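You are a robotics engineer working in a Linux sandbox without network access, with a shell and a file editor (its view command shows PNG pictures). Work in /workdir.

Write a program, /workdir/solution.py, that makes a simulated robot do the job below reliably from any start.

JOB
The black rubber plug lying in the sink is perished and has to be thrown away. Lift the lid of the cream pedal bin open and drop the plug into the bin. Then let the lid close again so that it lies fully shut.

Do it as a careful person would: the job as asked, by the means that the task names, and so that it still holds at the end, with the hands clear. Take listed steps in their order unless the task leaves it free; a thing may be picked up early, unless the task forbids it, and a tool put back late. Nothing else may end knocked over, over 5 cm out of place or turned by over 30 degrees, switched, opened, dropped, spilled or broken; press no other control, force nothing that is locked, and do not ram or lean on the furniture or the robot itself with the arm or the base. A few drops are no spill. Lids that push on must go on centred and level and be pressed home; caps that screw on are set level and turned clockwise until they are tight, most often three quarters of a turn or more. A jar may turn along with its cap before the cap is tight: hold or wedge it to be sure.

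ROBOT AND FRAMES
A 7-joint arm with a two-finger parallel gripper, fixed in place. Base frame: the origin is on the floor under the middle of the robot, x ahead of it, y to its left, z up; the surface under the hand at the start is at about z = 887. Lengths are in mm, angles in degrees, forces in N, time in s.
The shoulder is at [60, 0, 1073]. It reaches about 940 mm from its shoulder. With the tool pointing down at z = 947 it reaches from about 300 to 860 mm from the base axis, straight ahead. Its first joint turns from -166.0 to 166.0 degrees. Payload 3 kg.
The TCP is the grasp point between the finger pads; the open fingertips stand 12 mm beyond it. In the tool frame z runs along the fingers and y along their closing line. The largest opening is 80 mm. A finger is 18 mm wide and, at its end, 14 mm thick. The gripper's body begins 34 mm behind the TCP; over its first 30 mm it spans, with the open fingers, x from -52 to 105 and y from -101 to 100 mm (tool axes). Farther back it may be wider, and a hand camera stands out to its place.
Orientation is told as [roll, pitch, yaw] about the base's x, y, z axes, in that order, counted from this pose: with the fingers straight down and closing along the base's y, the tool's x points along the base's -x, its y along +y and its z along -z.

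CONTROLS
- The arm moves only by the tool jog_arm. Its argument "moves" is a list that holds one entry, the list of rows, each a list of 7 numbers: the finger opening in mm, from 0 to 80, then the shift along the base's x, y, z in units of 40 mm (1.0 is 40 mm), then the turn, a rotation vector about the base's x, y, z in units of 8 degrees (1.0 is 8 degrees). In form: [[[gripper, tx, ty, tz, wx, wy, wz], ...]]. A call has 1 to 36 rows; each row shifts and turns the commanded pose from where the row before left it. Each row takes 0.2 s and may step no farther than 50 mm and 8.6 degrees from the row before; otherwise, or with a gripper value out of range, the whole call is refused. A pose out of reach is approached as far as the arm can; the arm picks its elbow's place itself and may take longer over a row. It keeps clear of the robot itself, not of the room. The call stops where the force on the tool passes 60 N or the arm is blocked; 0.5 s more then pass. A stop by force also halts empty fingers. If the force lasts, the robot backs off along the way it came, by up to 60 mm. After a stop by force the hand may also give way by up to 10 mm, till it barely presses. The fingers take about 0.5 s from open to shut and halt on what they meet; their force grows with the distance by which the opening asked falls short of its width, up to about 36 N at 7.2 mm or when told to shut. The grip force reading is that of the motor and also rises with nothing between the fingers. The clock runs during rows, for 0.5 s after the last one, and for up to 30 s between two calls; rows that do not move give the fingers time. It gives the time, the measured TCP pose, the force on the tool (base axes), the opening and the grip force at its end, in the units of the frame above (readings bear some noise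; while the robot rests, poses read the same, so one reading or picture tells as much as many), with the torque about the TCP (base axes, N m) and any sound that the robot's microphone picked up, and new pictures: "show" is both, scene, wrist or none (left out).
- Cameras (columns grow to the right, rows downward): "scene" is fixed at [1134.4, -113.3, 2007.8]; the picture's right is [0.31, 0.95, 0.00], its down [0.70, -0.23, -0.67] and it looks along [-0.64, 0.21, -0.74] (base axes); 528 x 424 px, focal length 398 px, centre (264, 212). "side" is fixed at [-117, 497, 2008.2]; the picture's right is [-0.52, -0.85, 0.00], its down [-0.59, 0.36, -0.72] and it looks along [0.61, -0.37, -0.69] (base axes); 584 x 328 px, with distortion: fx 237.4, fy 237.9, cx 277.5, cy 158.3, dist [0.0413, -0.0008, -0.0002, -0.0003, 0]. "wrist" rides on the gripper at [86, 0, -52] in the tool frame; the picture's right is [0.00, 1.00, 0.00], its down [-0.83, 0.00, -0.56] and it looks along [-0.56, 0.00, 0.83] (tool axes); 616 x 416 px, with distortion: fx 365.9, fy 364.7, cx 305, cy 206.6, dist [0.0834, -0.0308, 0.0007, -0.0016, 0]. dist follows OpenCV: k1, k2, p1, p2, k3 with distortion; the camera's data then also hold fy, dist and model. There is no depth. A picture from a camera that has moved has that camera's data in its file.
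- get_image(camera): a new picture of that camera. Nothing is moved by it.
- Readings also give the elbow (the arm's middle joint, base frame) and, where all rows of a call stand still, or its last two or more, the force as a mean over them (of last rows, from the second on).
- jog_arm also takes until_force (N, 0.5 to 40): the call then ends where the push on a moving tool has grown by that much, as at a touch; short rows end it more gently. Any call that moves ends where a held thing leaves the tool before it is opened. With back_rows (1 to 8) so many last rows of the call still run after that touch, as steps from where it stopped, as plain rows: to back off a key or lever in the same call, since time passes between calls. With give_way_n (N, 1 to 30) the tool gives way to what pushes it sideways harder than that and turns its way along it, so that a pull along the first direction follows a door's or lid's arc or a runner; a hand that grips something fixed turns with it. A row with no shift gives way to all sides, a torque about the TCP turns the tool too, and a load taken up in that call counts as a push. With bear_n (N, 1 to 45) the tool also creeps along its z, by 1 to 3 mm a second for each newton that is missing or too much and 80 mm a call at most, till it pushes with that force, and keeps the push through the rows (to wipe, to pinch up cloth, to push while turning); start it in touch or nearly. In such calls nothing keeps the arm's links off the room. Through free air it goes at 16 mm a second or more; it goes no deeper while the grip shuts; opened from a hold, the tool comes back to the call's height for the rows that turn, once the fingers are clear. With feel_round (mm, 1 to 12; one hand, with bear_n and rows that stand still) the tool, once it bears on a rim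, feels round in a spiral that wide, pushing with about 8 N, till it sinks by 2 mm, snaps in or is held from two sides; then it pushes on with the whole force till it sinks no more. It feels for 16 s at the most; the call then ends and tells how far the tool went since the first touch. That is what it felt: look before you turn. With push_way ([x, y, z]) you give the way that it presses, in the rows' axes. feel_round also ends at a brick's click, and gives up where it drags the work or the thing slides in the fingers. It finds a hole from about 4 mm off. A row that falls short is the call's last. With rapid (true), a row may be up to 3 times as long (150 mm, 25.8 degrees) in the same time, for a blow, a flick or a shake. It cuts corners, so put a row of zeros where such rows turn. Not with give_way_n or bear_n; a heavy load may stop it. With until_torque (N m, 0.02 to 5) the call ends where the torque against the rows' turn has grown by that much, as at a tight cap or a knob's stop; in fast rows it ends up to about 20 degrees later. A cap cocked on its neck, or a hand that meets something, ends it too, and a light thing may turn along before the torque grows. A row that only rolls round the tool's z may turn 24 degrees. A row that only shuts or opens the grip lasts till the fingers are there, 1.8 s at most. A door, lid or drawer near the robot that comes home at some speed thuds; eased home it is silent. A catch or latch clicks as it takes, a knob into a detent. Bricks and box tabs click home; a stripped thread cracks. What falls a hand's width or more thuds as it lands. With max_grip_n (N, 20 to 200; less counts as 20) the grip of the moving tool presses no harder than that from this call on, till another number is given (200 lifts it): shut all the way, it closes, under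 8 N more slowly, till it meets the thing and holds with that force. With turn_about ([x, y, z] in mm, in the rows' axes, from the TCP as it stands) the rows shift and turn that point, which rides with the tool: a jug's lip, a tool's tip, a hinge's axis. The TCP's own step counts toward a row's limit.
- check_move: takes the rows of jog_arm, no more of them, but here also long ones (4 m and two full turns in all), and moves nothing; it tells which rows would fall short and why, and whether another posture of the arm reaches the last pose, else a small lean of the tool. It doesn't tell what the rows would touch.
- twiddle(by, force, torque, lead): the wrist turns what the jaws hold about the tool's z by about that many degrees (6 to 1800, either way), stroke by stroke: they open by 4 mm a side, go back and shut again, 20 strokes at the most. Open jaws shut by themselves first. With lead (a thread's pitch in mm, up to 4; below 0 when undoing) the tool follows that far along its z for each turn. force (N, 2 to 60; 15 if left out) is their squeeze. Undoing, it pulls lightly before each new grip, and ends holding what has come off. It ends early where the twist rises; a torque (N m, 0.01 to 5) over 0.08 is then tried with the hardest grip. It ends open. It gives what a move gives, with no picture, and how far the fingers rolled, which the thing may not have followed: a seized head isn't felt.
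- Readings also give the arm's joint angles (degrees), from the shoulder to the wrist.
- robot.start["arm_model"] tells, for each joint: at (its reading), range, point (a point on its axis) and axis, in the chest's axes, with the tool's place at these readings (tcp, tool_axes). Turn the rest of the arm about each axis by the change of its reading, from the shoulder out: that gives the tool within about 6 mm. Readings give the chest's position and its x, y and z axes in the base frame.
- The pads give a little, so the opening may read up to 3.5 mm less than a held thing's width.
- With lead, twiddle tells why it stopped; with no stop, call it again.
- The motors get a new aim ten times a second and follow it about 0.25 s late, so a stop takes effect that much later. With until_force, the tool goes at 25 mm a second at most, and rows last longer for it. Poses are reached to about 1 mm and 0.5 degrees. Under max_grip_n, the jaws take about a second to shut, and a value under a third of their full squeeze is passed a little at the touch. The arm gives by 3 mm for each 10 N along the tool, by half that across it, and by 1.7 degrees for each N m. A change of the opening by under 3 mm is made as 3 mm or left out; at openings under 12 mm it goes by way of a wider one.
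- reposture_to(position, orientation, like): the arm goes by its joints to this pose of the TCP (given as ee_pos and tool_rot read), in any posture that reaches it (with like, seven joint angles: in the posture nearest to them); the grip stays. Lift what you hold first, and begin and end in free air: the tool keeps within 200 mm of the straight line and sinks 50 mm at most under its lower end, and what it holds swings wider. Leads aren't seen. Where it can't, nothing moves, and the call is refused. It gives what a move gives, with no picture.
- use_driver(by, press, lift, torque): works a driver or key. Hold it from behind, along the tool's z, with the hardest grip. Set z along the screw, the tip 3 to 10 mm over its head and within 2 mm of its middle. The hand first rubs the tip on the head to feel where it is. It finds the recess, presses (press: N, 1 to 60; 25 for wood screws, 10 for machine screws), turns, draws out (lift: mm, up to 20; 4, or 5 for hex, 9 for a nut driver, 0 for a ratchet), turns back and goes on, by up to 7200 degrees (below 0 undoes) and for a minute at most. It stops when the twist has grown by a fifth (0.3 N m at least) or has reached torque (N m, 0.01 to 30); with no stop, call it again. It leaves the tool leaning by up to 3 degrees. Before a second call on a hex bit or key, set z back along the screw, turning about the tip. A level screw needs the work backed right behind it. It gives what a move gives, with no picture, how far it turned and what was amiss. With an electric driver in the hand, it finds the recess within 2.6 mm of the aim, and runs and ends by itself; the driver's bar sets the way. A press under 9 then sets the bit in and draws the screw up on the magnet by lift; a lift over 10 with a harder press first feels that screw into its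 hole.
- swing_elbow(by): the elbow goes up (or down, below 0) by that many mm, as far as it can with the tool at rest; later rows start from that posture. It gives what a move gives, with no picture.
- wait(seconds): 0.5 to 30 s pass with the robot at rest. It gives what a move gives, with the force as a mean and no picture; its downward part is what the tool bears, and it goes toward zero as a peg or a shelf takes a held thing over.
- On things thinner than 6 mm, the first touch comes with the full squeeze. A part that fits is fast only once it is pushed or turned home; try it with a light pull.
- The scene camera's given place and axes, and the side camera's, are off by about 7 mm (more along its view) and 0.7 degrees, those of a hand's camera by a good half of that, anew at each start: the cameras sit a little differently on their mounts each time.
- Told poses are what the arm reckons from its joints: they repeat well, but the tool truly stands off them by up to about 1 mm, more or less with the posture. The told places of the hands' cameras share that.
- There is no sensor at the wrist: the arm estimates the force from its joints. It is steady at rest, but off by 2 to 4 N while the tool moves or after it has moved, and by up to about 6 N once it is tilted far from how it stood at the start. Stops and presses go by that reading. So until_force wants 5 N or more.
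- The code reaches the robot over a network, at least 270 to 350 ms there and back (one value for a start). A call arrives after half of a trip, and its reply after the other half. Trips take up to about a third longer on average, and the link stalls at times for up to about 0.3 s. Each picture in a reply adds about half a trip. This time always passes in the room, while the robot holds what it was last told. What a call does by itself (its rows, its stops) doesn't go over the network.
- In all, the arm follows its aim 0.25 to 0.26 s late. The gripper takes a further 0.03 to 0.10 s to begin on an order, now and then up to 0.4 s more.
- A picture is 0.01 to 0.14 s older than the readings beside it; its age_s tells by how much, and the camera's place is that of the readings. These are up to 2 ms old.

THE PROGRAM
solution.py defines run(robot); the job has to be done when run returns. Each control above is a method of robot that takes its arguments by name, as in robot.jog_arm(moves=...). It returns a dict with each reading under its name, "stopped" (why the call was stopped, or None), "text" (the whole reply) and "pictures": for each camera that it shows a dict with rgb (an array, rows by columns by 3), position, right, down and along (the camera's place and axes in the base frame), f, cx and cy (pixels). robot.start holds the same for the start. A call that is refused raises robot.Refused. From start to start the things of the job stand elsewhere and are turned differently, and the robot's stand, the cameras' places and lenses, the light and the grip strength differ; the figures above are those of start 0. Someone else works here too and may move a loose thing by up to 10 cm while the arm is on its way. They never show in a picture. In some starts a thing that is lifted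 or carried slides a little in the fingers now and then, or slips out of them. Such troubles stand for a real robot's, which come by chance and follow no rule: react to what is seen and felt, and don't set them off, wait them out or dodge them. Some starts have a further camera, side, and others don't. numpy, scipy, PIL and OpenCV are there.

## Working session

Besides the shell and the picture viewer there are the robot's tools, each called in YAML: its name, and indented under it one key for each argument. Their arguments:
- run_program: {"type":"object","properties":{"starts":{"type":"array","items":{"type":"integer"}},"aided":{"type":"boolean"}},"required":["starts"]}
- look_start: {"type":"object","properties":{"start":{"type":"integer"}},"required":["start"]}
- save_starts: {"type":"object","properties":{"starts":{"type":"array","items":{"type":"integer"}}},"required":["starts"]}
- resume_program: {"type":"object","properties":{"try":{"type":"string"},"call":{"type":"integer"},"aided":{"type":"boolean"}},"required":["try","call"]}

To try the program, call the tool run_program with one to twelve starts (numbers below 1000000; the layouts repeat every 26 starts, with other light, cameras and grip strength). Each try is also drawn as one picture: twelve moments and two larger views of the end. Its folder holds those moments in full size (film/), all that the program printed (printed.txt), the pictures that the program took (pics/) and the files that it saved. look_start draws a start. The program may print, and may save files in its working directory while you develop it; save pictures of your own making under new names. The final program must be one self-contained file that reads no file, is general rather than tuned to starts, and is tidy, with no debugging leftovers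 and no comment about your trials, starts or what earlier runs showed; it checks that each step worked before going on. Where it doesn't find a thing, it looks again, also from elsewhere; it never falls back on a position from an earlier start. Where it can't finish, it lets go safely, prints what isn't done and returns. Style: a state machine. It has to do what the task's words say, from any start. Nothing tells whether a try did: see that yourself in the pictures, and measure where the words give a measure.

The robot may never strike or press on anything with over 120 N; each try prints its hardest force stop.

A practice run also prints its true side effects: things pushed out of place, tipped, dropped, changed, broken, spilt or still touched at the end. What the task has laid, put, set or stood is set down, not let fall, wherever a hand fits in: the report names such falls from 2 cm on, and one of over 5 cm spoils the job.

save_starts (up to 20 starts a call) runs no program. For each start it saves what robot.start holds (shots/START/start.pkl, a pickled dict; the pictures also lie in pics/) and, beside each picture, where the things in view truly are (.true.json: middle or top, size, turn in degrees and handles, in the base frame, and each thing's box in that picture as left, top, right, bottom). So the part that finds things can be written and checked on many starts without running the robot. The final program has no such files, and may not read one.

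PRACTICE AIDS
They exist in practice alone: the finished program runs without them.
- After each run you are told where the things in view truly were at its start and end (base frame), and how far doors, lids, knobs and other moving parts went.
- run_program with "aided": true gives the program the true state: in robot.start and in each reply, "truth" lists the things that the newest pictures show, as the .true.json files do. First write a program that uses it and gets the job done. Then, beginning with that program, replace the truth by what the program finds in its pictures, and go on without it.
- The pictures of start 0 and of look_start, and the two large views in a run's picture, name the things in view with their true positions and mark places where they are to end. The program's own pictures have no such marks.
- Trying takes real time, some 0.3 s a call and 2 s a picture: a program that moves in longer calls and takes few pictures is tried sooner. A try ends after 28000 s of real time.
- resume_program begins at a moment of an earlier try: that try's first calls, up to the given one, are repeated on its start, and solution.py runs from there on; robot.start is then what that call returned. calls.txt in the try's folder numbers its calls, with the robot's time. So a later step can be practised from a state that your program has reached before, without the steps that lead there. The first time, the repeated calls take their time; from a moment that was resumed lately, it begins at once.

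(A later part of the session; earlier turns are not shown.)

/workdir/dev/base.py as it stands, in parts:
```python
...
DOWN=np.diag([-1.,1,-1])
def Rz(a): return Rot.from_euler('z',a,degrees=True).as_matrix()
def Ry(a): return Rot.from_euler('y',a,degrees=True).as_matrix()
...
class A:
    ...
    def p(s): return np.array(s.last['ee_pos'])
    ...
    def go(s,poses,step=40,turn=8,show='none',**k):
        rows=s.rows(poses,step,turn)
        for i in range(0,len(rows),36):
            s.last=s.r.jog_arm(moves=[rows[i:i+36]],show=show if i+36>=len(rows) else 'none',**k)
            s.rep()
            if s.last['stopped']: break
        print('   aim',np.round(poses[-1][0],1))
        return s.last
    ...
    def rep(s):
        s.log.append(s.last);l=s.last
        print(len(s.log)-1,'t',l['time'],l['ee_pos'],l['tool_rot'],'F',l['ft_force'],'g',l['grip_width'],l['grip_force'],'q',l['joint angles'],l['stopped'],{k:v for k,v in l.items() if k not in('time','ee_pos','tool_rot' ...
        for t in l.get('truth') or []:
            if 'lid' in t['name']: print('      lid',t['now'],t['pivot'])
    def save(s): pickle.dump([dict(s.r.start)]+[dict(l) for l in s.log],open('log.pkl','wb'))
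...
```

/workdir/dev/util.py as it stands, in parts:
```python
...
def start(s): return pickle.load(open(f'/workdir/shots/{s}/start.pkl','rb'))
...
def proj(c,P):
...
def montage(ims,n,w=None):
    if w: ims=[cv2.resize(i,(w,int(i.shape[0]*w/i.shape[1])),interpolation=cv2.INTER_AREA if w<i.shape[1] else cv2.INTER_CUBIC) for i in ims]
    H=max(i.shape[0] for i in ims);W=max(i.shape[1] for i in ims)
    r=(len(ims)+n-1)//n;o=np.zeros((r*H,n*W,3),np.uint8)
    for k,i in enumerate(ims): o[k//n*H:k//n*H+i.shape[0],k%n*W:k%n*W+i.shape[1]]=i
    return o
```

run_program:
  starts: [19]
  aided: true

```text
start 19: the program ran to its end; ended at 73 s after 31 calls; force stops 0; side effects: none; picture: runs/005_start19/film.png
truly, at the start (base frame, mm): pedal bin lid middle [542.0, -414.0, 1257.0], turned to -0.0 degrees (shut 0.0, open 94.0); sink plug middle [730.0, 24.0, 668.0], turned 164.0 degrees; pedal bin middle [543.0, -414.0, 1066.0], turned -106.0 degrees
truly, at the end (base frame, mm): pedal bin lid middle [678.0, -454.0, 1369.0], turned to 90.7 degrees (shut 0.0, open 94.0); sink plug middle [730.0, 24.0, 668.0], turned 164.0 degrees; pedal bin middle [543.0, -415.0, 1066.0], turned -106.0 degrees; extractor switch middle [573.0, -657.0, 1470.0], turned to -10.0 degrees (shut -10.0, open 10.0)
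truly, parts that move: pedal bin lid turns from 0 (shut) to 94 (open) degrees: -0 at the start, -0 to 90.7 on the way, 90.7 at the end; pedal turns from 0 (shut) to 6 (open) degrees: -0 at the start, -0 to -0 on the way, -0 at the end; extractor switch turns from -10 (shut) to 10 (open) degrees: -10 at the start, -10 to -10 on the way, -10 at the end
27.8, -33.1, 39.3, 45.4, 65.0, -30.8] None {"joints allow a turn about the tool's z of": [150.0, -180.0]}
      lid 90.7 [663.0, -449.0, 1243.0]
   aim [ 651.  -445.5 1515.2]
21 t 61.6 [637.1, -441.0, 1514.9] [-0.1, -58.0, -15.9] F [1.4, 0.6, 0.6] g 0.0 44.6 q [-21.0, 21.9, -33.9, 48.4, 43.3, 62.5, -33.4] None {"joints allow a turn about the tool's z of": [150.0, -180.0]}
      lid 90.7 [663.0, -449.0, 1243.0]
   aim [ 637.3 -441.6 1514.2]
22 t 62.8 [623.2, -437.2, 1512.2] [0.0, -58.2, -16.4] F [0.6, 1.9, 0.6] g 0.0 44.1 q [-17.4, 16.7, -34.5, 56.5, 40.7, 59.2, -34.6] None {"joints allow a turn about the tool's z of": [150.0, -170.0]}
      lid 90.7 [663.0, -449.0, 1243.0]
   aim [ 623.7 -437.6 1512.4]
23 t 64.0 [610.8, -433.8, 1509.2] [0.0, -58.0, -15.8] F [0.9, 0.3, -0.3] g 0.0 43.8 q [-15.7, 13.0, -34.5, 61.7, 39.2, 57.8, -36.0] None {"joints allow a turn about the tool's z of": [150.0, -170.0]}
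      lid 90.7 [663.0, -449.0, 1243.0]
   aim [ 610.2 -433.7 1509.9]
24 t 65.2 [597.3, -429.9, 1506.4] [0.0, -58.0, -16.4] F [1.3, 1.3, 0.4] g 0.0 44.9 q [-13.6, 8.9, -34.6, 67.2, 36.3, 55.4, -35.9] None {"joints allow a turn about the tool's z of": [150.0, -170.0]}
      lid 90.7 [663.0, -449.0, 1243.0]
   aim [ 596.9 -429.8 1506.6]
25 t 66.5 [597.2, -429.9, 1506.5] [0.0, -58.0, -16.4] F [1.8, 1.4, 0.2] g 0.0 44.0 q [-13.6, 8.9, -34.6, 67.1, 36.3, 55.5, -35.9] None {'mean force': [1.72, 1.39, 0.24]}
      lid 90.7 [663.0, -449.0, 1243.0]
26 t 67.8 [597.2, -429.9, 1506.6] [0.0, -58.0, -16.4] F [1.7, 1.4, 0.2] g 0.0 44.5 q [-13.6, 8.9, -34.6, 67.1, 36.3, 55.5, -35.9] None {'mean force': [1.72, 1.36, 0.22]}
      lid 90.7 [663.0, -449.0, 1243.0]
27 t 69.2 [597.2, -429.9, 1506.6] [0.0, -58.0, -16.4] F [1.7, 1.4, 0.2] g 0.0 44.7 q [-13.6, 8.9, -34.6, 67.1, 36.3, 55.5, -35.9] None {'mean force': [1.73, 1.37, 0.2]}
      lid 90.7 [663.0, -449.0, 1243.0]
28 t 70.5 [597.2, -429.9, 1506.6] [0.0, -58.0, -16.4] F [1.7, 1.4, 0.2] g 0.0 43.9 q [-13.6, 8.9, -34.6, 67.1, 36.3, 55.5, -35.9] None {'mean force': [1.72, 1.38, 0.2]}
      lid 90.7 [663.0, -449.0, 1243.0]
29 t 71.8 [597.2, -429.9, 1506.6] [0.0, -58.0, -16.4] F [1.8, 1.4, 0.2] g 0.0 44.0 q [-13.6, 8.9, -34.6, 67.1, 36.3, 55.5, -35.9] None {'mean force': [1.74, 1.39, 0.21]}
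      lid 90.7 [663.0, -449.0, 1243.0]
30 t 73.2 [597.2, -429.9, 1506.6] [0.0, -58.0, -16.4] F [1.7, 1.4, 0.2] g 0.0 44.2 q [-13.6, 8.9, -34.6, 67.1, 36.3, 55.5, -35.9] None {'mean force': [1.73, 1.39, 0.21]}
      lid 90.7 [663.0, -449.0, 1243.0]
```

```bash
cd /workdir; sed -e 's/"joints allow[^]]*\]//' -e 's/\[663.0, -449.0, 1243.0\]//' runs/005_start19/printed.txt | grep -v aim | tr -s ' ' | head -46; cd dev;  python3 -c "
from util import *
L=pickle.load(open('../runs/005_start19/log.pkl','rb'))
ims=[]
for cam in ('scene','wrist'):
  for i,l in enumerate(L):
    if cam in l['pictures'] and i:
        im=l['pictures'][cam]['rgb'][:,:,::-1].copy();cv2.putText(im,str(i),(5,25),0,0.9,(0,0,255),2);ims.append(im)
ims=[ims[i] for i in (1,3,5,6,8,9,12,13)]
cv2.imwrite('a.jpg',montage(ims,4,500))
"
```

```text
0 t 1.7 [573.2, -11.1, 1305.8] [0.0, 0.1, -0.1] F [0.0, 0.1, 0.0] g 0.0 44.4 q [0.3, -5.7, -1.4, 90.4, -0.2, 95.4, -1.0] None {'mean force': [0.02, 0.07, -0.04], }
 lid -0.0 
1 t 3.6 [481.7, -109.4, 1309.3] [-5.6, -6.6, 1.9] F [1.6, 0.9, 0.4] g 0.0 44.0 q [31.2, -30.4, -30.7, 110.1, -20.8, 90.0, 0.5] None {}
 lid -0.0 
[30, -30, -30, 110, -20, 90, 0]
2 t 6.4 [480.5, 27.0, 1332.7] [9.8, -8.5, -10.8] F [-0.4, -1.3, 0.0] g 0.0 44.7 q [-29.6, -30.1, 19.8, 110.1, 19.7, 89.8, -0.1] None {}
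 lid -0.0 
[-30, -30, 20, 110, 20, 90, 0]
3 t 9.8 [355.5, -361.2, 1228.1] [1.3, -75.0, -17.3] F [1.7, 0.1, -0.5] g 0.0 44.5 q [-1.4, -55.7, -42.8, 154.8, 45.7, 2.7, -81.5] None {}
 lid -0.0 
4 t 12.2 [406.8, -374.6, 1228.4] [0.0, -74.7, -16.1] F [0.0, 1.1, 0.0] g 0.0 44.9 q [12.5, -51.0, -49.2, 148.6, 46.0, -4.3, -82.5] None {}
 lid -0.0 
5 t 15.0 [439.9, -385.1, 1359.8] [0.4, -75.2, -16.7] F [-2.5, 0.5, 1.9] g 0.0 43.5 q [-1.3, -36.2, -35.1, 131.4, 44.0, 11.9, -66.5] None {}
 lid 28.9 
6 t 18.2 [529.3, -409.5, 1456.2] [0.3, -75.1, -16.4] F [-0.5, -0.3, -0.3] g 0.0 44.6 q [1.7, -16.7, -37.5, 105.5, 43.2, 22.0, -55.9] None {}
 lid 59.8 
7 t 20.3 [584.3, -427.0, 1488.2] [-1.2, -74.8, -15.1] F [-0.6, 0.4, 0.4] g 0.0 44.1 q [3.1, -2.4, -42.9, 88.9, 50.0, 29.5, -54.6] None {}
 lid 74.4 
8 t 21.8 [602.7, -430.7, 1491.5] [0.3, -75.1, -16.5] F [0.8, 0.7, 0.0] g 0.0 44.5 q [2.3, 2.2, -43.9, 84.4, 54.0, 31.4, -54.9] None {}
 lid 79.0 
9 t 22.9 [613.5, -435.5, 1495.3] [0.3, -75.0, -16.5] F [0.6, 0.8, -1.2] g 0.0 44.3 q [0.9, 5.7, -44.4, 80.5, 56.1, 33.5, -54.3] None {}
 lid 81.5 
10 t 23.9 [627.1, -438.5, 1498.5] [0.4, -75.0, -16.5] F [1.3, 0.7, -0.3] g 0.0 44.7 q [-0.8, 9.3, -44.4, 76.5, 58.2, 35.3, -53.6] None {}
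 lid 84.8 
11 t 25.0 [640.3, -441.8, 1499.5] [0.2, -75.0, -16.4] F [1.2, 1.9, -0.2] g 0.0 43.9 q [-2.7, 12.7, -44.2, 72.8, 60.1, 36.7, -53.0] None {}
 lid 87.8 
12 t 26.0 [652.3, -446.4, 1499.9] [0.3, -74.9, -16.4] F [-0.2, -0.6, 1.2] g 0.0 44.1 q [-4.9, 16.1, -43.8, 68.8, 61.9, 38.2, -52.2] None {}
 lid 90.7 
13 t 28.2 [552.4, -416.5, 1519.3] [-1.7, -75.1, -14.3] F [1.7, 1.8, -0.1] g 0.0 44.4 q [3.0, -8.4, -41.5, 90.3, 41.4, 30.8, -49.2] None {}
 lid 90.7 
14 t 49.4 [552.5, -416.5, 1519.2] [-1.6, -75.1, -14.3] F [1.8, 1.7, -0.1] g 0.0 44.6 q [3.0, -8.4, -41.5, 90.3, 41.4, 30.7, -49.2] None {'mean force': [1.78, 1.73, -0.11]}
 lid 90.7 
15 t 51.9 [539.3, -413.3, 1548.4] [0.1, -45.2, -16.6] F [1.6, -1.4, 0.2] g 0.0 44.7 q [-19.6, 19.2, -47.4, 39.8, 43.7, 87.8, -30.4] None {}
 lid 90.7 
16 t 53.6 [559.1, -420.1, 1548.1] [0.2, -46.8, -16.3] F [1.5, -1.0, -0.3] g 0.0 45.1 q [-32.7, 28.0, -39.6, 24.0, 49.4, 90.8, -26.7] None {'out of reach, approached as far as the arm can': 'row 1 (row 1: the arm is stretched; short by 17.0 mm and 1.0 degrees)', }
 lid 90.7 
17 t 54.7 [562.4, -420.4, 1547.8] [0.0, -47.1, -16.2] F [1.1, -0.5, -0.2] g 0.0 44.8 q [-32.7, 28.0, -38.7, 24.2, 48.5, 90.1, -26.5] None {'out of reach, approached as far as the arm can': 'row 1 (row 1: the arm is stretched; short by 7.0 mm and 0.0 degrees)', }
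 lid 90.7 
18 t 56.8 [608.9, -433.7, 1532.3] [0.5, -51.8, -16.6] F [0.9, -0.4, 0.6] g 0.0 45.1 q [-31.6, 29.5, -32.0, 27.8, 44.7, 79.6, -26.8] None {'out of reach, approached as far as the arm can': 'row 2 (row 2: the arm is stretched; short by 11.0 mm and 1.0 degrees)', }
 lid 90.7 
19 t 58.7 [654.3, -444.5, 1516.5] [0.1, -57.3, -16.1] F [0.3, -0.1, 0.3] g 0.0 44.3 q [-31.9, 34.7, -29.7, 25.2, 46.2, 71.0, -26.8] None {'out of reach, approached as far as the arm can': 'row 2 (row 2: the arm is stretched; short by 11.0 mm and 1.0 degrees)', }
 lid 90.7 
20 t 59.8 [651.5, -445.9, 1514.5] [0.0, -58.1, -16.3] F [0.8, 0.6, 1.0] g 0.0 44.1 q [-24.9, 27.8, -33.1, 39.3, 45.4, 65.0, -30.8] None {}
 lid 90.7 
21 t 61.6 [637.1, -441.0, 1514.9] [-0.1, -58.0, -15.9] F [1.4, 0.6, 0.6] g 0.0 44.6 q [-21.0, 21.9, -33.9, 48.4, 43.3, 62.5, -33.4] None {}
 lid 90.7 
```

View /workdir/dev/a.jpg

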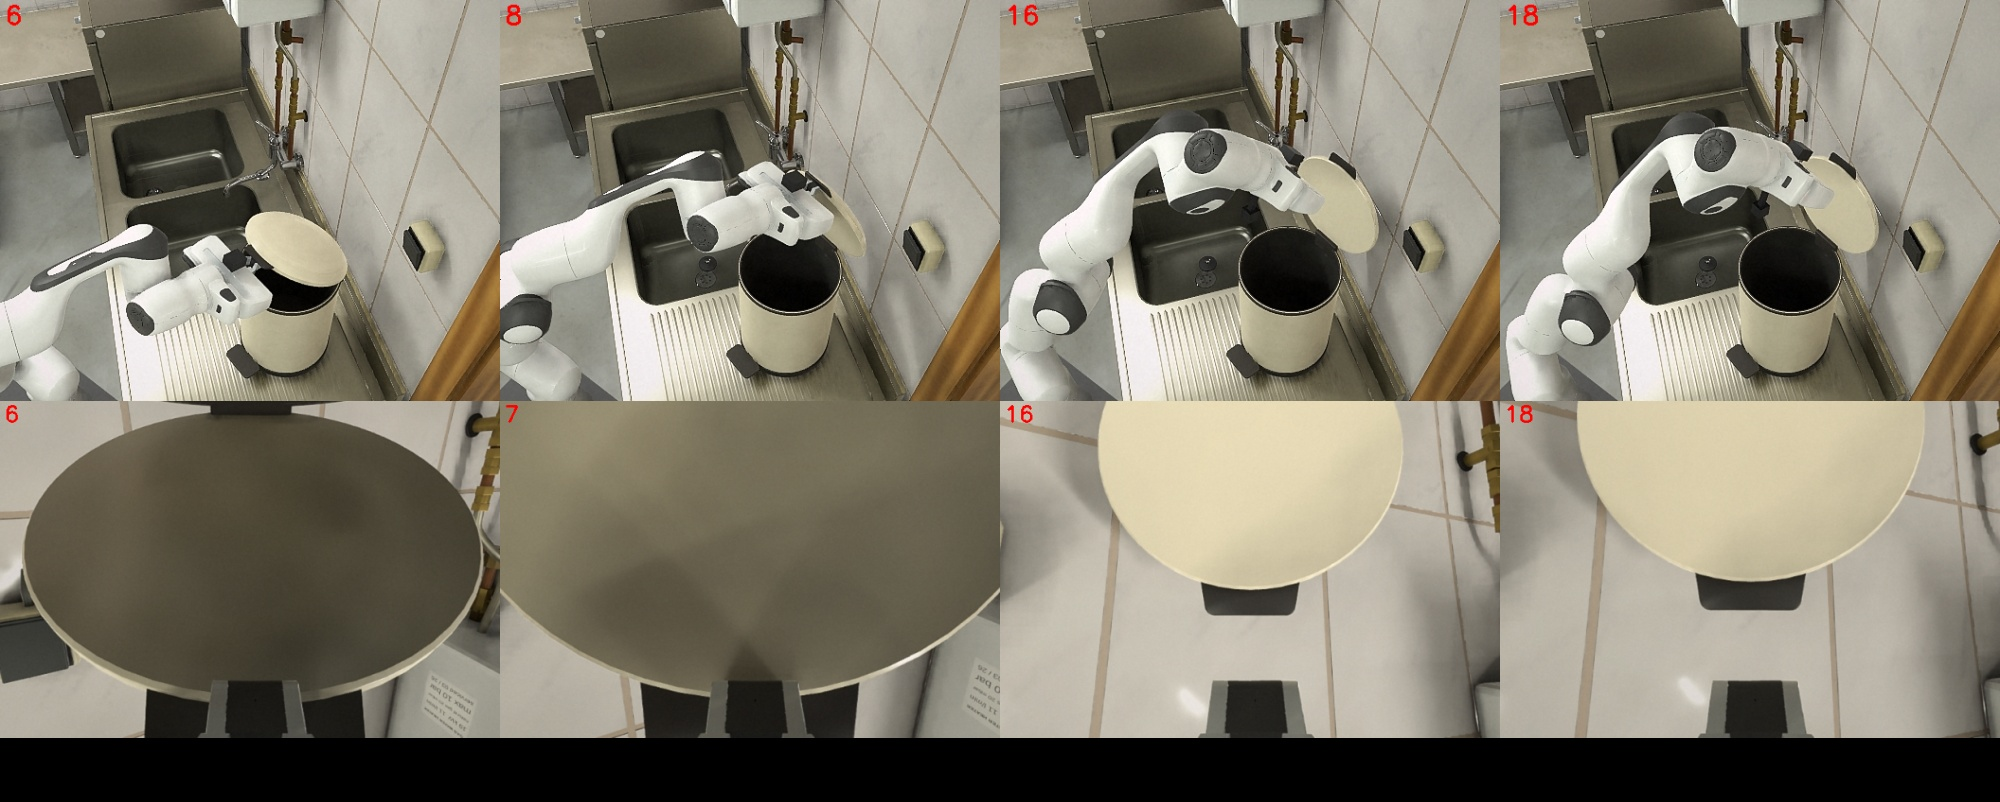

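```bash
cd /workdir; head -c 900 runs/005_start19/calls.txt; cat dev/base.py > solution.py; cat >> solution.py <<'E'
def run(robot):
    a=A(robot);a.g=0
    lid=[t for t in robot.start['truth'] if 'lid' in t['name']][0]
    piv=np.array(lid['pivot']);yaw=163.85;B=Rz(yaw)
    def lp(th,x,z): return piv+B@Ry(-th)@np.array([x,0,z])
    R=Rz(yaw+180)@Ry(-75)@DOWN
    out=[]
    for t in (80,75,70,65,60,50,40,30,20,10,5,0,-2):
        a.go([(lp(t,267-max(0,min(t,30))/3,-15),R)])
        n=lambda:[t['now'] for t in a.last['truth'] if 'lid' in t['name']]
        o=[t,n(),a.last.get('sound')];a.last=robot.wait(seconds=2);a.rep();out.append(o+[n(),a.last['ft_force']])
    a.go([(lp(0,320,-20),R)],show='both')
    for o in out: print(o)
E
```

```text
1 1.7 s jog_arm
2 3.6 s reposture_to
3 6.4 s reposture_to
4 9.8 s jog_arm
5 12.2 s jog_arm
6 15.0 s jog_arm
7 18.2 s jog_arm
8 20.3 s jog_arm
9 21.8 s jog_arm
10 22.9 s jog_arm
11 23.9 s jog_arm
12 25.0 s jog_arm
13 26.0 s jog_arm
14 28.2 s jog_arm
15 49.4 s wait
16 51.9 s jog_arm
17 53.6 s jog_arm
18 54.7 s jog_arm
19 56.8 s jog_arm
20 58.7 s jog_arm
21 59.8 s jog_arm
22 61.6 s jog_arm
23 62.8 s jog_arm
24 64.0 s jog_arm
25 65.2 s jog_arm
26 66.5 s wait
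27 67.8 s wait
28 69.2 s wait
29 70.5 s wait
30 71.8 s wait
31 73.2 s wait
```

resume_program:
  try: "005_start19"
  call: 11
  aided: true

```text
start 19: the program ran to its end; ended at 78 s after 27 calls; force stops 0; side effects: none; picture: runs/006_start19/film.png
truly, at the start (base frame, mm): pedal bin lid middle [542.0, -414.0, 1257.0], turned to -0.0 degrees (shut 0.0, open 94.0); sink plug middle [730.0, 24.0, 668.0], turned 164.0 degrees; pedal bin middle [543.0, -414.0, 1066.0], turned -106.0 degrees
truly, at the end (base frame, mm): pedal bin lid middle [666.0, -450.0, 1370.0], turned to 84.8 degrees (shut 0.0, open 94.0); sink plug middle [730.0, 24.0, 668.0], turned 164.0 degrees; pedal bin middle [543.0, -415.0, 1066.0], turned -106.0 degrees; pedal middle [399.0, -373.0, 933.0], turned to -0.0 degrees (shut 0.0, open 6.0); extractor switch middle [573.0, -657.0, 1470.0], turned to -10.0 degrees (shut -10.0, open 10.0)
truly, parts that move: pedal bin lid turns from 0 (shut) to 94 (open) degrees: -0 at the start, -0 to 84.8 on the way, 84.8 at the end; pedal turns from 0 (shut) to 6 (open) degrees: -0 at the start, -0 to -0 on the way, -0 at the end; extractor switch turns from -10 (shut) to 10 (open) degrees: -10 at the start, -10 to -10 on the way, -10 at the end

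19 t 64.9 [411.5, -376.7, 1273.4] [-0.1, -74.9, -15.7] F [1.2, 0.0, 0.3] g 0.0 44.8 q [6.3, -46.3, -43.2, 144.1, 44.8, 2.4, -76.2] None {'mean force': [1.18, 0.01, 0.25]}
      lid 84.8 [663.0, -449.0, 1243.0]
20 t 65.9 [407.5, -374.4, 1251.0] [-0.2, -75.0, -16.1] F [0.6, -0.3, 0.4] g 0.0 44.3 q [9.3, -48.9, -45.9, 146.9, 45.0, -1.7, -78.7] None {"joints allow a turn about the tool's z of": [220.0, -220.0]}
      lid 84.8 [663.0, -449.0, 1243.0]
   aim [ 407.9 -375.1 1251.2]
21 t 68.8 [407.8, -374.3, 1251.3] [-0.3, -74.9, -16.0] F [0.7, -0.1, 0.2] g 0.0 44.1 q [9.1, -48.7, -45.8, 146.9, 45.0, -1.5, -78.6] None {'mean force': [0.74, -0.02, 0.23]}
      lid 84.8 [663.0, -449.0, 1243.0]
22 t 69.8 [405.9, -375.5, 1228.4] [-0.3, -75.0, -16.0] F [2.0, 0.7, 1.0] g 0.0 44.3 q [13.0, -51.5, -49.8, 148.9, 44.4, -5.0, -81.5] None {"joints allow a turn about the tool's z of": [230.0, -230.0]}
      lid 84.8 [663.0, -449.0, 1243.0]
   aim [ 406.5 -374.7 1228. ]
23 t 72.6 [406.1, -375.4, 1228.4] [-0.3, -74.9, -16.0] F [1.9, 0.6, 0.9] g 0.0 44.6 q [12.9, -51.4, -49.7, 148.9, 44.4, -4.9, -81.4] None {'mean force': [1.89, 0.56, 0.92]}
      lid 84.8 [663.0, -449.0, 1243.0]
24 t 73.6 [407.3, -374.7, 1218.6] [1.3, -75.2, -17.1] F [1.5, 1.2, 0.7] g 0.0 43.7 q [15.2, -53.2, -51.8, 149.6, 43.9, -6.4, -82.6] None {"joints allow a turn about the tool's z of": [230.0, -230.0]}
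      lid 84.8 [663.0, -449.0, 1243.0]
   aim [ 407.2 -374.9 1218.7]
25 t 76.5 [407.3, -374.6, 1218.6] [1.3, -75.2, -17.0] F [1.5, 1.2, 0.7] g 0.0 44.1 q [15.1, -53.1, -51.7, 149.6, 43.9, -6.3, -82.5] None {'mean force': [1.55, 1.15, 0.75]}
      lid 84.8 [663.0, -449.0, 1243.0]
26 t 77.7 [355.5, -359.5, 1222.9] [-1.5, -75.2, -14.8] F [1.7, 0.8, 0.6] g 0.0 44.0 q [0.1, -56.9, -44.2, 156.0, 42.8, 0.5, -80.5] None {"joints allow a turn about the tool's z of": [220.0, -220.0]}
      lid 84.8 [663.0, -449.0, 1243.0]
   aim [ 355.6 -360.  1223. ]
[80, [84.8], None, [84.8], [1.0, 0.7, 0.1]]
[75, [84.8], None, [84.8], [0.5, -0.4, 0.0]]
[70, [84.8], None, [84.8], [0.8, 0.1, 1.2]]
[65, [84.8], None, [84.8], [0.0, 0.7, 0.0]]
[60, [84.8], None, [84.8], [1.0, 0.1, -0.1]]
[50, [84.8], None, [84.8], [1.5, 1.7, 0.6]]
[40, [84.8], None, [84.8], [0.1, -0.7, 1.4]]
[30, [84.8], None, [84.8], [0.6, 1.5, 0.6]]
[20, [84.8], None, [84.8], [1.1, -0.7, -0.2]]
[10, [84.8], None, [84.8], [1.2, 0.0, 0.3]]
[5, [84.8], None, [84.8], [0.7, -0.1, 0.2]]
[0, [84.8], None, [84.8], [1.9, 0.6, 0.9]]
[-2, [84.8], None, [84.8], [1.5, 1.2, 0.7]]
```

```bash
cd /workdir; cat dev/base.py > solution.py; cat >> solution.py <<'E'
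def run(robot):
    a=A(robot);a.g=0
    lid=[t for t in robot.start['truth'] if 'lid' in t['name']][0]
    piv=np.array(lid['pivot']);yaw=163.85;B=Rz(yaw)
    def lp(th,x,z): return piv+B@Ry(-th)@np.array([x,0,z])
    R=Rz(yaw+180)@Ry(-75)@DOWN
    out=[]
    n=lambda:[t['now'] for t in a.last['truth'] if 'lid' in t['name']]
    for t in (8,2,-2,20,10,35,25,50,40,60,50,65,55,70,60,74,64,78,68):
        a.go([(lp(t,267-max(0,min(t,30))/3,-15),R)])
        o=[t,n(),[l for l in a.last['text'].split('\n') if 'sound' in l or 'hear' in l]];a.last=robot.wait(seconds=2);a.rep();out.append(o+[n(),a.last['ft_force']])
    for o in out: print(o)
E
```

```text
(no output)
```

resume_program:
  try: "005_start19"
  call: 5
  aided: true

```text
start 19: the program ran to its end; ended at 91 s after 38 calls; force stops 0; side effects: none; picture: runs/007_start19/film.png
truly, at the start (base frame, mm): pedal bin lid middle [542.0, -414.0, 1257.0], turned to -0.0 degrees (shut 0.0, open 94.0); sink plug middle [730.0, 24.0, 668.0], turned 164.0 degrees; pedal bin middle [543.0, -414.0, 1066.0], turned -106.0 degrees
truly, at the end (base frame, mm): pedal bin lid middle [651.0, -446.0, 1369.0], turned to 77.8 degrees (shut 0.0, open 94.0); sink plug middle [730.0, 24.0, 668.0], turned 164.0 degrees; pedal bin middle [543.0, -415.0, 1066.0], turned -106.0 degrees; extractor switch middle [573.0, -657.0, 1470.0], turned to -10.0 degrees (shut -10.0, open 10.0)
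truly, parts that move: pedal bin lid turns from 0 (shut) to 94 (open) degrees: -0 at the start, -0 to 77.8 on the way, 77.8 at the end; pedal turns from 0 (shut) to 6 (open) degrees: -0 at the start, -0 to -0 on the way, -0 at the end; extractor switch turns from -10 (shut) to 10 (open) degrees: -10 at the start, -10 to -10 on the way, -10 at the end
663.0, -449.0, 1243.0]
   aim [ 581.1 -425.3 1485.9]
31 t 78.2 [581.4, -425.6, 1485.7] [0.7, -75.3, -16.7] F [0.2, 1.1, 1.0] g 0.0 44.7 q [4.5, -3.5, -43.7, 90.2, 50.4, 28.6, -55.2] None {'mean force': [0.13, 1.12, 1.04]}
      lid 73.7 [663.0, -449.0, 1243.0]
32 t 79.4 [541.5, -414.1, 1467.8] [0.1, -75.0, -16.3] F [1.3, 1.0, -0.9] g 0.0 44.7 q [3.1, -13.7, -39.4, 101.4, 43.2, 23.7, -54.5] None {"joints allow a turn about the tool's z of": [180.0, -220.0]}
      lid 68.0 [663.0, -449.0, 1243.0]
   aim [ 541.8 -413.9 1467.4]
33 t 82.3 [541.5, -414.2, 1467.9] [0.3, -74.9, -16.5] F [0.7, 1.3, -0.6] g 0.0 44.3 q [3.1, -13.7, -39.4, 101.3, 43.1, 23.9, -54.3] None {'mean force': [0.74, 1.32, -0.63]}
      lid 63.6 [663.0, -449.0, 1243.0]
34 t 83.6 [598.3, -429.8, 1490.5] [0.4, -74.8, -16.5] F [1.7, 0.9, 0.8] g 0.0 44.2 q [4.0, 1.1, -45.3, 85.4, 52.8, 31.3, -54.5] None {"joints allow a turn about the tool's z of": [170.0, -150.0]}
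      lid 77.8 [663.0, -449.0, 1243.0]
   aim [ 597.6 -430.1 1491.3]
35 t 86.5 [598.0, -429.9, 1490.6] [0.3, -74.9, -16.5] F [1.4, 0.5, 1.1] g 0.0 44.0 q [4.1, 1.1, -45.2, 85.5, 52.8, 31.1, -54.5] None {'mean force': [1.39, 0.54, 1.02]}
      lid 77.8 [663.0, -449.0, 1243.0]
36 t 87.8 [557.2, -418.1, 1476.5] [0.3, -74.9, -16.6] F [0.2, 1.7, 0.9] g 0.0 43.9 q [4.7, -10.0, -41.6, 97.0, 44.7, 25.5, -53.9] None {"joints allow a turn about the tool's z of": [170.0, -220.0]}
      lid 77.8 [663.0, -449.0, 1243.0]
   aim [ 557.2 -418.4 1475.7]
37 t 90.7 [557.0, -418.2, 1476.0] [-0.9, -75.3, -15.4] F [0.5, 2.3, 0.9] g 0.0 44.1 q [4.9, -10.2, -41.7, 97.3, 45.2, 25.0, -54.8] None {'mean force': [0.54, 2.26, 0.96]}
      lid 77.8 [663.0, -449.0, 1243.0]
[8, [6.4], [], [6.4], [0.1, -0.2, -1.4]]
[2, [0.5], [], [0.6], [-0.8, 1.0, -0.8]]
[-2, [-0.0], [], [-0.0], [0.2, 0.6, 0.1]]
[20, [19.0], [], [19.0], [-0.5, 0.1, -1.1]]
[10, [8.5], [], [8.5], [0.8, -0.8, -0.2]]
[35, [34.6], [], [34.6], [-1.7, -0.1, 0.3]]
[25, [24.1], [], [24.0], [-3.3, 0.1, 2.7]]
[50, [49.7], [], [49.6], [0.1, 0.8, 1.5]]
[40, [39.3], [], [39.1], [-1.6, 2.3, 3.0]]
[60, [59.7], [], [59.8], [2.4, -0.4, -0.2]]
[50, [49.5], [], [49.5], [0.8, 0.3, -0.3]]
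[65, [64.6], [], [64.6], [0.4, -0.1, -0.5]]
[55, [54.6], [], [54.6], [0.2, 2.2, 0.6]]
[70, [69.7], [], [69.6], [0.9, 0.4, -0.8]]
[60, [59.6], [], [59.5], [0.1, 1.1, 0.1]]
[74, [73.6], [], [73.7], [0.2, 1.1, 1.0]]
[64, [68.0], [], [63.6], [0.7, 1.3, -0.6]]
[78, [77.8], [], [77.8], [1.4, 0.5, 1.1]]
[68, [77.8], [], [77.8], [0.5, 2.3, 0.9]]
```

```bash
cd /workdir/dev; python3 -c "
from util import *
from base import *
import os
S=sorted(int(s) for s in os.listdir('../shots'))
for s in (0,1,7,19,33):
    d=start(s);c=d['pictures']['wrist'];R=Rot.from_euler('xyz',d['tool_rot'],degrees=True).as_matrix()@DOWN
    print(s,(R.T@(c['position']-d['ee_pos'])).round(1),(R.T@c['along']).round(4),c['f'],c['fy'],c['cx'],c['cy'],c['dist'],d['grip_width'])
    for P in ([9,40,12],[-9,40,12],[9,54,12],[9,40,-6],[9,-40,12]): print('  ',P,proj(c,d['ee_pos']+R@P).round(1),end='')
    print()
ims=[]
for s in (19,20,18,7):
    im=start(s)['pictures']['wrist']['rgb'][:,:,::-1]
    ims+=[cv2.resize(im[300:,x:x+166],None,fx=3,fy=3,interpolation=cv2.INTER_CUBIC) for x in (20,440)]
cv2.imwrite('a.jpg',montage(ims,4))
"
```

```text
0 [ 86.3   0.1 -51.2] [-5.637e-01 -1.000e-04  8.261e-01] 365.9 364.7 305.0 206.6 [ 0.0834 -0.0308  0.0007 -0.0016  0.    ] 80.1
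   [9, 40, 12] [460.3 316.5]   [-9, 40, 12] [445.8 358.7]   [9, 54, 12] [516.4 317.5]   [9, 40, -6] [491.  385.5]   [9, -40, 12] [148.4 316.6]
1 [ 85.5   0.2 -50.4] [-5.628e-01  2.000e-04  8.267e-01] 365.9 364.7 305.0 206.6 [ 0.0834 -0.0308  0.0007 -0.0016  0.    ] 80.0
   [9, 40, 12] [461.5 317.1]   [-9, 40, 12] [446.7 359.7]   [9, 54, 12] [518.3 318.1]   [9, 40, -6] [492.9 387.2]   [9, -40, 12] [145.8 317.4]
7 [ 86.    0.2 -51.5] [-0.5633 -0.0014  0.8263] 365.9 364.7 305.0 206.6 [ 0.0834 -0.0308  0.0007 -0.0016  0.    ] 80.0
   [9, 40, 12] [460.3 314.6]   [-9, 40, 12] [446.  356.9]   [9, 54, 12] [516.5 315.5]   [9, 40, -6] [491.  383.2]   [9, -40, 12] [148.8 315. ]
19 [ 86.2   0.1 -51.3] [-5.621e-01  7.000e-04  8.270e-01] 365.9 364.7 305.0 206.6 [ 0.0834 -0.0308  0.0007 -0.0016  0.    ] 80.0
   [9, 40, 12] [459.7 316.1]   [-9, 40, 12] [445.3 358.3]   [9, 54, 12] [515.8 317. ]   [9, 40, -6] [490.3 384.9]   [9, -40, 12] [147.9 316.5]
33 [ 85.9   0.2 -51.3] [-5.629e-01  5.000e-04  8.266e-01] 365.9 364.7 305.0 206.6 [ 0.0834 -0.0308  0.0007 -0.0016  0.    ] 80.1
   [9, 40, 12] [459.7 315.3]   [-9, 40, 12] [445.2 357.6]   [9, 54, 12] [515.9 316.3]   [9, 40, -6] [490.4 384.1]   [9, -40, 12] [147.4 315.4]
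```

View /workdir/dev/a.jpg

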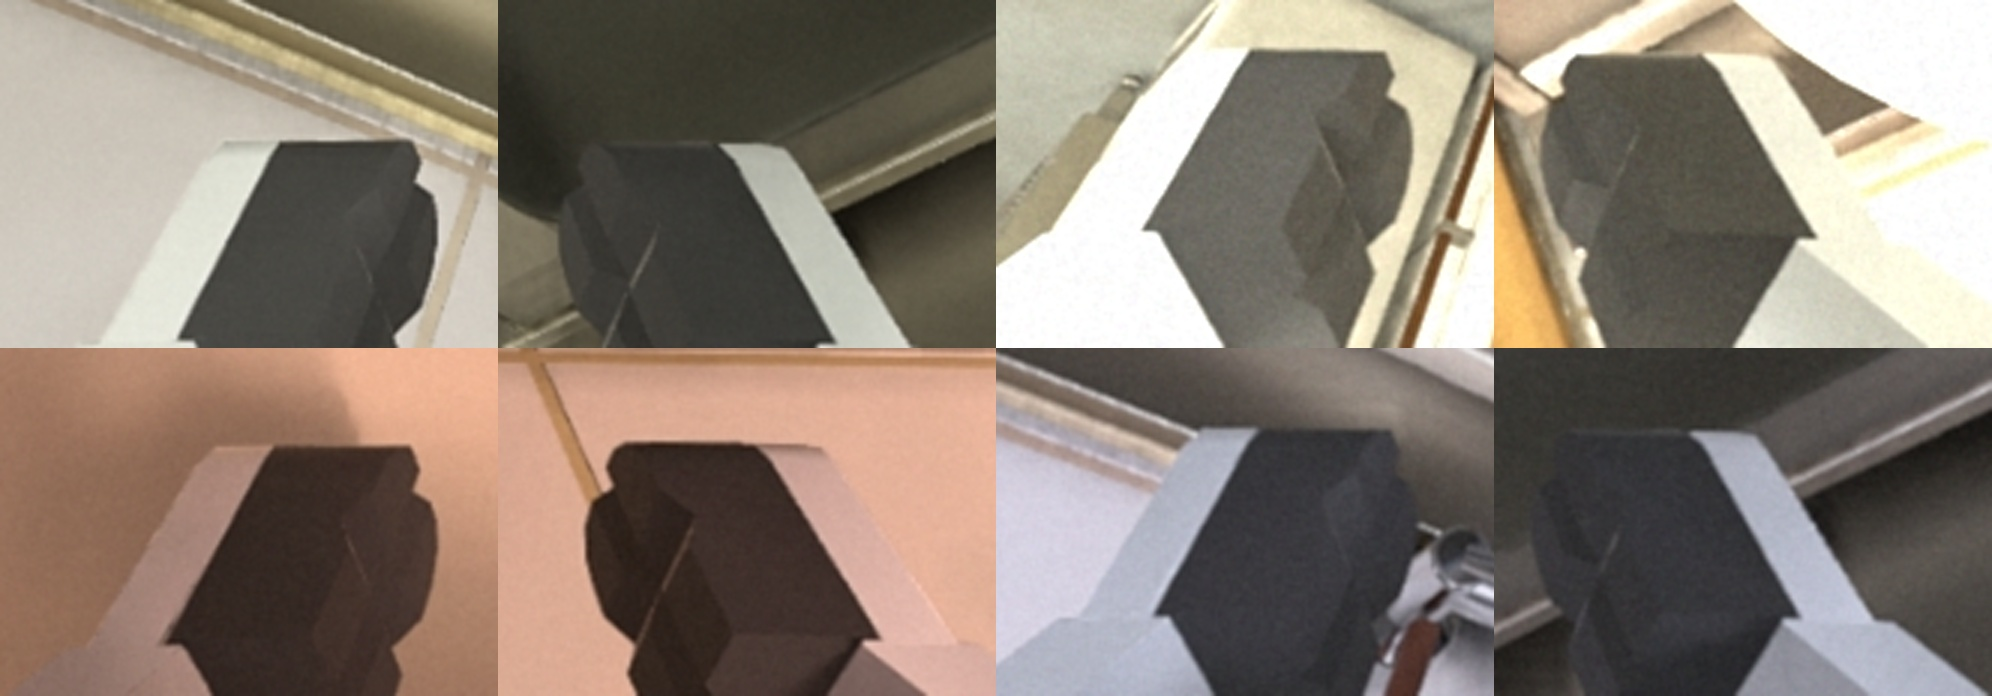

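```bash
cd /workdir; cat dev/base.py > solution.py; cat >> solution.py <<'E'
def run(robot):
    a=A(robot);a.rep=lambda:a.log.append(a.last)
    az0=np.degrees(np.arctan2(a.p[1],a.p[0]-60))
    pose=lambda az:(np.array([60,0,0])+Rz(az)@[270,0,1500],Rz(az)@Ry(3)@DOWN)
    a.go([(a.p+[0,0,40],a.R),pose(az0)])
    for az in (-57,-19,19,57):
        a.go([pose(t) for t in np.linspace(az0,az,6)[1:]]);az0=az
        a.log.append({**a.last,**robot.get_image(camera='wrist')})
    a.log.append({**a.last,**robot.get_image(camera='scene')})
    a.save()
E
sed -i "s/^        print('   aim'.*//" solution.py
```

```text
(no output)
```

run_program:
  starts: [0,1,2,5,9,11,12,13,16,20,23,25]
  aided: true

```text
start 0: the program ran to its end; ended at 15 s after 10 calls; force stops 0; side effects: none; picture: runs/008_start0/film.png
truly, at the start (base frame, mm): pedal bin lid middle [669.0, 101.0, 1250.0], turned to -0.0 degrees (shut 0.0, open 94.0); sink plug middle [467.0, 497.0, 661.0], turned 59.0 degrees; pedal bin middle [668.0, 100.0, 1059.0], turned 178.0 degrees
truly, at the end (base frame, mm): pedal bin lid middle [669.0, 101.0, 1250.0], turned to -0.0 degrees (shut 0.0, open 94.0); sink plug middle [467.0, 497.0, 661.0], turned 59.0 degrees; pedal bin middle [668.0, 100.0, 1059.0], turned 178.0 degrees
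truly, parts that move: pedal bin lid turns from 0 (shut) to 94 (open) degrees: -0 at the start, -0 to -0 on the way, -0 at the end

start 1: the program ran to its end; ended at 14 s after 10 calls; force stops 0; side effects: none; picture: runs/008_start1/film.png
truly, at the start (base frame, mm): pedal bin lid middle [603.0, 369.0, 1258.0], turned to -0.0 degrees (shut 0.0, open 94.0); sink plug middle [134.0, 732.0, 670.0], turned 157.0 degrees; pedal bin middle [604.0, 369.0, 1068.0], turned -97.0 degrees
truly, at the end (base frame, mm): pedal bin lid middle [603.0, 369.0, 1258.0], turned to -0.0 degrees (shut 0.0, open 94.0); sink plug middle [134.0, 732.0, 670.0], turned 157.0 degrees; pedal bin middle [604.0, 369.0, 1068.0], turned -97.0 degrees
truly, parts that move: pedal bin lid turns from 0 (shut) to 94 (open) degrees: -0 at the start, -0 to -0 on the way, -0 at the end

start 2: the program ran to its end; ended at 15 s after 10 calls; force stops 0; side effects: none; picture: runs/008_start2/film.png
truly, at the start (base frame, mm): pedal bin lid middle [439.0, 350.0, 1251.0], turned to -0.0 degrees (shut 0.0, open 94.0); sink plug middle [81.0, 602.0, 662.0], turned -41.0 degrees; pedal bin middle [440.0, 350.0, 1060.0], turned -49.0 degrees
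truly, at the end (base frame, mm): pedal bin lid middle [439.0, 350.0, 1251.0], turned to -0.0 degrees (shut 0.0, open 94.0); sink plug middle [81.0, 602.0, 662.0], turned -41.0 degrees; pedal bin middle [440.0, 350.0, 1060.0], turned -49.0 degrees
truly, parts that move: pedal bin lid turns from 0 (shut) to 94 (open) degrees: -0 at the start, -0 to -0 on the way, -0 at the end

start 5: the program ran to its end; ended at 14 s after 10 calls; force stops 0; side effects: none; picture: runs/008_start5/film.png
truly, at the start (base frame, mm): pedal bin lid middle [683.0, -126.0, 1246.0], turned to -0.0 degrees (shut 0.0, open 94.0); sink plug middle [547.0, 233.0, 657.0], turned -1.0 degrees; pedal bin middle [684.0, -126.0, 1055.0], turned -125.0 degrees; pedal middle [561.0, -40.0, 922.0], turned to -0.0 degrees (shut 0.0, open 6.0); extractor switch middle [853.0, -260.0, 1458.0], turned to -10.0 degrees (shut -10.0, open 10.0)
truly, at the end (base frame, mm): pedal bin lid middle [683.0, -126.0, 1246.0], turned to -0.0 degrees (shut 0.0, open 94.0); sink plug middle [547.0, 233.0, 657.0], turned -1.0 degrees; pedal bin middle [684.0, -126.0, 1055.0], turned -125.0 degrees
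truly, parts that move: pedal bin lid turns from 0 (shut) to 94 (open) degrees: -0 at the start, -0 to -0 on the way, -0 at the end; pedal turns from 0 (shut) to 6 (open) degrees: -0 at the start, -0 to -0 on the way, -0 at the end; extractor switch turns from -10 (shut) to 10 (open) degrees: -10 at the start, -10 to -10 on the way, -10 at the end

start 9: the program ran to its end; ended at 13 s after 10 calls; force stops 0; side effects: none; picture: runs/008_start9/film.png
truly, at the start (base frame, mm): pedal bin lid middle [609.0, -368.0, 1245.0], turned to -0.0 degrees (shut 0.0, open 94.0); sink plug middle [725.0, -37.0, 657.0], turned -13.0 degrees; pedal bin middle [608.0, -368.0, 1055.0], turned 106.0 degrees
truly, at the end (base frame, mm): pedal bin lid middle [609.0, -368.0, 1245.0], turned to -0.0 degrees (shut 0.0, open 94.0); sink plug middle [725.0, -37.0, 657.0], turned -13.0 degrees; pedal bin middle [608.0, -368.0, 1055.0], turned 106.0 degrees
truly, parts that move: pedal bin lid turns from 0 (shut) to 94 (open) degrees: -0 at the start, -0 to -0 on the way, -0 at the end

start 11: the program ran to its end; ended at 15 s after 10 calls; force stops 0; side effects: none; picture: runs/008_start11/film.png
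truly, at the start (base frame, mm): pedal bin lid middle [432.0, -368.0, 1241.0], turned to -0.0 degrees (shut 0.0, open 94.0); sink plug middle [743.0, -196.0, 652.0], turned -160.0 degrees; pedal bin middle [433.0, -367.0, 1050.0], turned -14.0 degrees
truly, at the end (base frame, mm): pedal bin lid middle [432.0, -368.0, 1241.0], turned to -0.0 degrees (shut 0.0, open 94.0); sink plug middle [743.0, -196.0, 652.0], turned -160.0 degrees; pedal bin middle [433.0, -367.0, 1050.0], turned -14.0 degrees
truly, parts that move: pedal bin lid turns from 0 (shut) to 94 (open) degrees: -0 at the start, -0 to -0 on the way, -0 at the end

start 12: the program ran to its end; ended at 14 s after 10 calls; force stops 0; side effects: none; picture: runs/008_start12/film.png
truly, at the start (base frame, mm): pedal bin lid middle [191.0, -621.0, 1240.0], turned to -0.0 degrees (shut 0.0, open 94.0); sink plug middle [435.0, -284.0, 652.0], turned -172.0 degrees; pedal bin middle [192.0, -621.0, 1050.0], turned -132.0 degrees; water heater switch middle [802.0, -216.0, 1652.0], turned to 10.0 degrees (shut -10.0, open 10.0)
truly, at the end (base frame, mm): pedal bin lid middle [191.0, -621.0, 1240.0], turned to -0.0 degrees (shut 0.0, open 94.0); sink plug middle [435.0, -284.0, 652.0], turned -172.0 degrees; pedal bin middle [192.0, -621.0, 1050.0], turned -132.0 degrees
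truly, parts that move: pedal bin lid turns from 0 (shut) to 94 (open) degrees: -0 at the start, -0 to -0 on the way, -0 at the end; water heater switch turns from -10 (shut) to 10 (open) degrees: 10 at the start, 10 to 10 on the way, 10 at the end

start 13: the program ran to its end; ended at 14 s after 10 calls; force stops 0; side effects: none; picture: runs/008_start13/film.png
truly, at the start (base frame, mm): pedal bin lid middle [570.0, -22.0, 1246.0], turned to -0.0 degrees (shut 0.0, open 94.0); sink plug middle [629.0, 337.0, 658.0], turned -61.0 degrees; pedal bin middle [570.0, -23.0, 1056.0], turned -176.0 degrees; extractor switch middle [885.0, -92.0, 1459.0], turned to -10.0 degrees (shut -10.0, open 10.0); pedal middle [560.0, 127.0, 922.0], turned to -0.0 degrees (shut 0.0, open 6.0)
truly, at the end (base frame, mm): pedal bin lid middle [570.0, -22.0, 1246.0], turned to -0.0 degrees (shut 0.0, open 94.0); sink plug middle [629.0, 337.0, 658.0], turned -61.0 degrees; pedal bin middle [570.0, -23.0, 1056.0], turned -176.0 degrees
truly, parts that move: pedal bin lid turns from 0 (shut) to 94 (open) degrees: -0 at the start, -0 to -0 on the way, -0 at the end; extractor switch turns from -10 (shut) to 10 (open) degrees: -10 at the start, -10 to -10 on the way, -10 at the end; pedal turns from 0 (shut) to 6 (open) degrees: -0 at the start, -0 to -0 on the way, -0 at the end

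start 16: the program ran to its end; ended at 16 s after 10 calls; force stops 0; side effects: none; picture: runs/008_start16/film.png
truly, at the start (base frame, mm): pedal bin lid middle [598.0, -147.0, 1257.0], turned to -0.0 degrees (shut 0.0, open 94.0); sink plug middle [422.0, 385.0, 669.0], turned 150.0 degrees; pedal bin middle [598.0, -146.0, 1067.0], turned 1.0 degrees; extractor switch middle [799.0, -301.0, 1470.0], turned to -10.0 degrees (shut -10.0, open 10.0); pedal middle [601.0, -296.0, 933.0], turned to -0.0 degrees (shut 0.0, open 6.0)
truly, at the end (base frame, mm): pedal bin lid middle [598.0, -147.0, 1257.0], turned to -0.0 degrees (shut 0.0, open 94.0); sink plug middle [422.0, 385.0, 669.0], turned 150.0 degrees; pedal bin middle [598.0, -146.0, 1067.0], turned 1.0 degrees
truly, parts that move: pedal bin lid turns from 0 (shut) to 94 (open) degrees: -0 at the start, -0 to -0 on the way, -0 at the end; extractor switch turns from -10 (shut) to 10 (open) degrees: -10 at the start, -10 to -10 on the way, -10 at the end; pedal turns from 0 (shut) to 6 (open) degrees: -0 at the start, -0 to -0 on the way, -0 at the end

start 20: the program ran to its end; ended at 14 s after 10 calls; force stops 0; side effects: none; picture: runs/008_start20/film.png
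truly, at the start (base frame, mm): pedal bin lid middle [519.0, 154.0, 1259.0], turned to -0.0 degrees (shut 0.0, open 94.0); sink plug middle [325.0, 538.0, 670.0], turned -100.0 degrees; pedal bin middle [518.0, 153.0, 1068.0], turned 135.0 degrees
truly, at the end (base frame, mm): pedal bin lid middle [519.0, 154.0, 1259.0], turned to -0.0 degrees (shut 0.0, open 94.0); sink plug middle [325.0, 538.0, 670.0], turned -100.0 degrees; pedal bin middle [518.0, 153.0, 1068.0], turned 135.0 degrees
truly, parts that move: pedal bin lid turns from 0 (shut) to 94 (open) degrees: -0 at the start, -0 to -0 on the way, -0 at the end

start 23: the program ran to its end; ended at 14 s after 10 calls; force stops 0; side effects: none; picture: runs/008_start23/film.png
truly, at the start (base frame, mm): pedal bin lid middle [398.0, -315.0, 1253.0], turned to -0.0 degrees (shut 0.0, open 94.0); sink plug middle [429.0, 141.0, 664.0], turned 146.0 degrees; pedal bin middle [399.0, -316.0, 1062.0], turned -104.0 degrees; gas cock middle [785.0, 268.0, 1525.0], turned to 90.0 degrees (shut 0.0, open 90.0); mixer lever middle [783.0, 275.0, 1086.0], turned to -0.0 degrees (shut 0.0, open 28.0); mixer head middle [792.0, 262.0, 1060.0], turned to -60.0 degrees (shut -60.0, open 60.0); mixer spout middle [693.0, 217.0, 957.0], turned to 19.0 degrees (shut -45.0, open 45.0); water heat dial middle [627.0, 212.0, 1685.0], turned to 70.0 degrees (shut 0.0, open 210.0)
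truly, at the end (base frame, mm): pedal bin lid middle [398.0, -315.0, 1253.0], turned to -0.0 degrees (shut 0.0, open 94.0); sink plug middle [429.0, 141.0, 664.0], turned 146.0 degrees; pedal bin middle [399.0, -316.0, 1062.0], turned -104.0 degrees
truly, parts that move: pedal bin lid turns from 0 (shut) to 94 (open) degrees: -0 at the start, -0 to -0 on the way, -0 at the end; gas cock turns from 0 (shut) to 90 (open) degrees: 90 at the start, 90 to 90 on the way, 90 at the end; mixer lever turns from 0 (shut) to 28 (open) degrees: -0 at the start, -0 to -0 on the way, -0 at the end; mixer head turns from -60 (shut) to 60 (open) degrees: -60 at the start, -60 to -60 on the way, -60 at the end; mixer spout turns from -45 (shut) to 45 (open) degrees: 19 at the start, 19 to 19 on the way, 19 at the end; water heat dial turns from 0 (shut) to 210 (open) degrees: 70 at the start, 70 to 70 on the way, 70 at the end; water heater switch turns from -10 (shut) to 10 (open) degrees: 10 at the start, 10 to 10 on the way, 10 at the end

start 25: the program ran to its end; ended at 12 s after 10 calls; force stops 0; side effects: none; picture: runs/008_start25/film.png
truly, at the start (base frame, mm): pedal bin lid middle [883.0, -86.0, 1156.0], turned to -0.0 degrees (shut 0.0, open 94.0); sink plug middle [441.0, 539.0, 665.0], turned 130.0 degrees; pedal bin middle [710.0, -77.0, 1076.0], turned 18.0 degrees
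truly, at the end (base frame, mm): pedal bin lid middle [883.0, -86.0, 1156.0], turned to -0.0 degrees (shut 0.0, open 94.0); sink plug middle [441.0, 539.0, 665.0], turned 130.0 degrees; pedal bin middle [710.0, -77.0, 1076.0], turned 18.0 degrees
truly, parts that move: pedal bin lid turns from 0 (shut) to 94 (open) degrees: -0 at the start, -0 to -0 on the way, -0 at the end
```

```bash
cd /workdir/dev; python3 -c "
from util import *
ims=[]
for s in (1,9,20,23):
  L=pickle.load(open(f'../runs/008_start{s}/log.pkl','rb'))
  for i,l in enumerate(L):
    if 'wrist' in l['pictures'] and i:
        im=l['pictures']['wrist']['rgb'][:,:,::-1].copy();ims.append(im)
print(L[-1]['text'])
cv2.imwrite('a.jpg',montage(ims,4,400))
"
```

```text
taken
```

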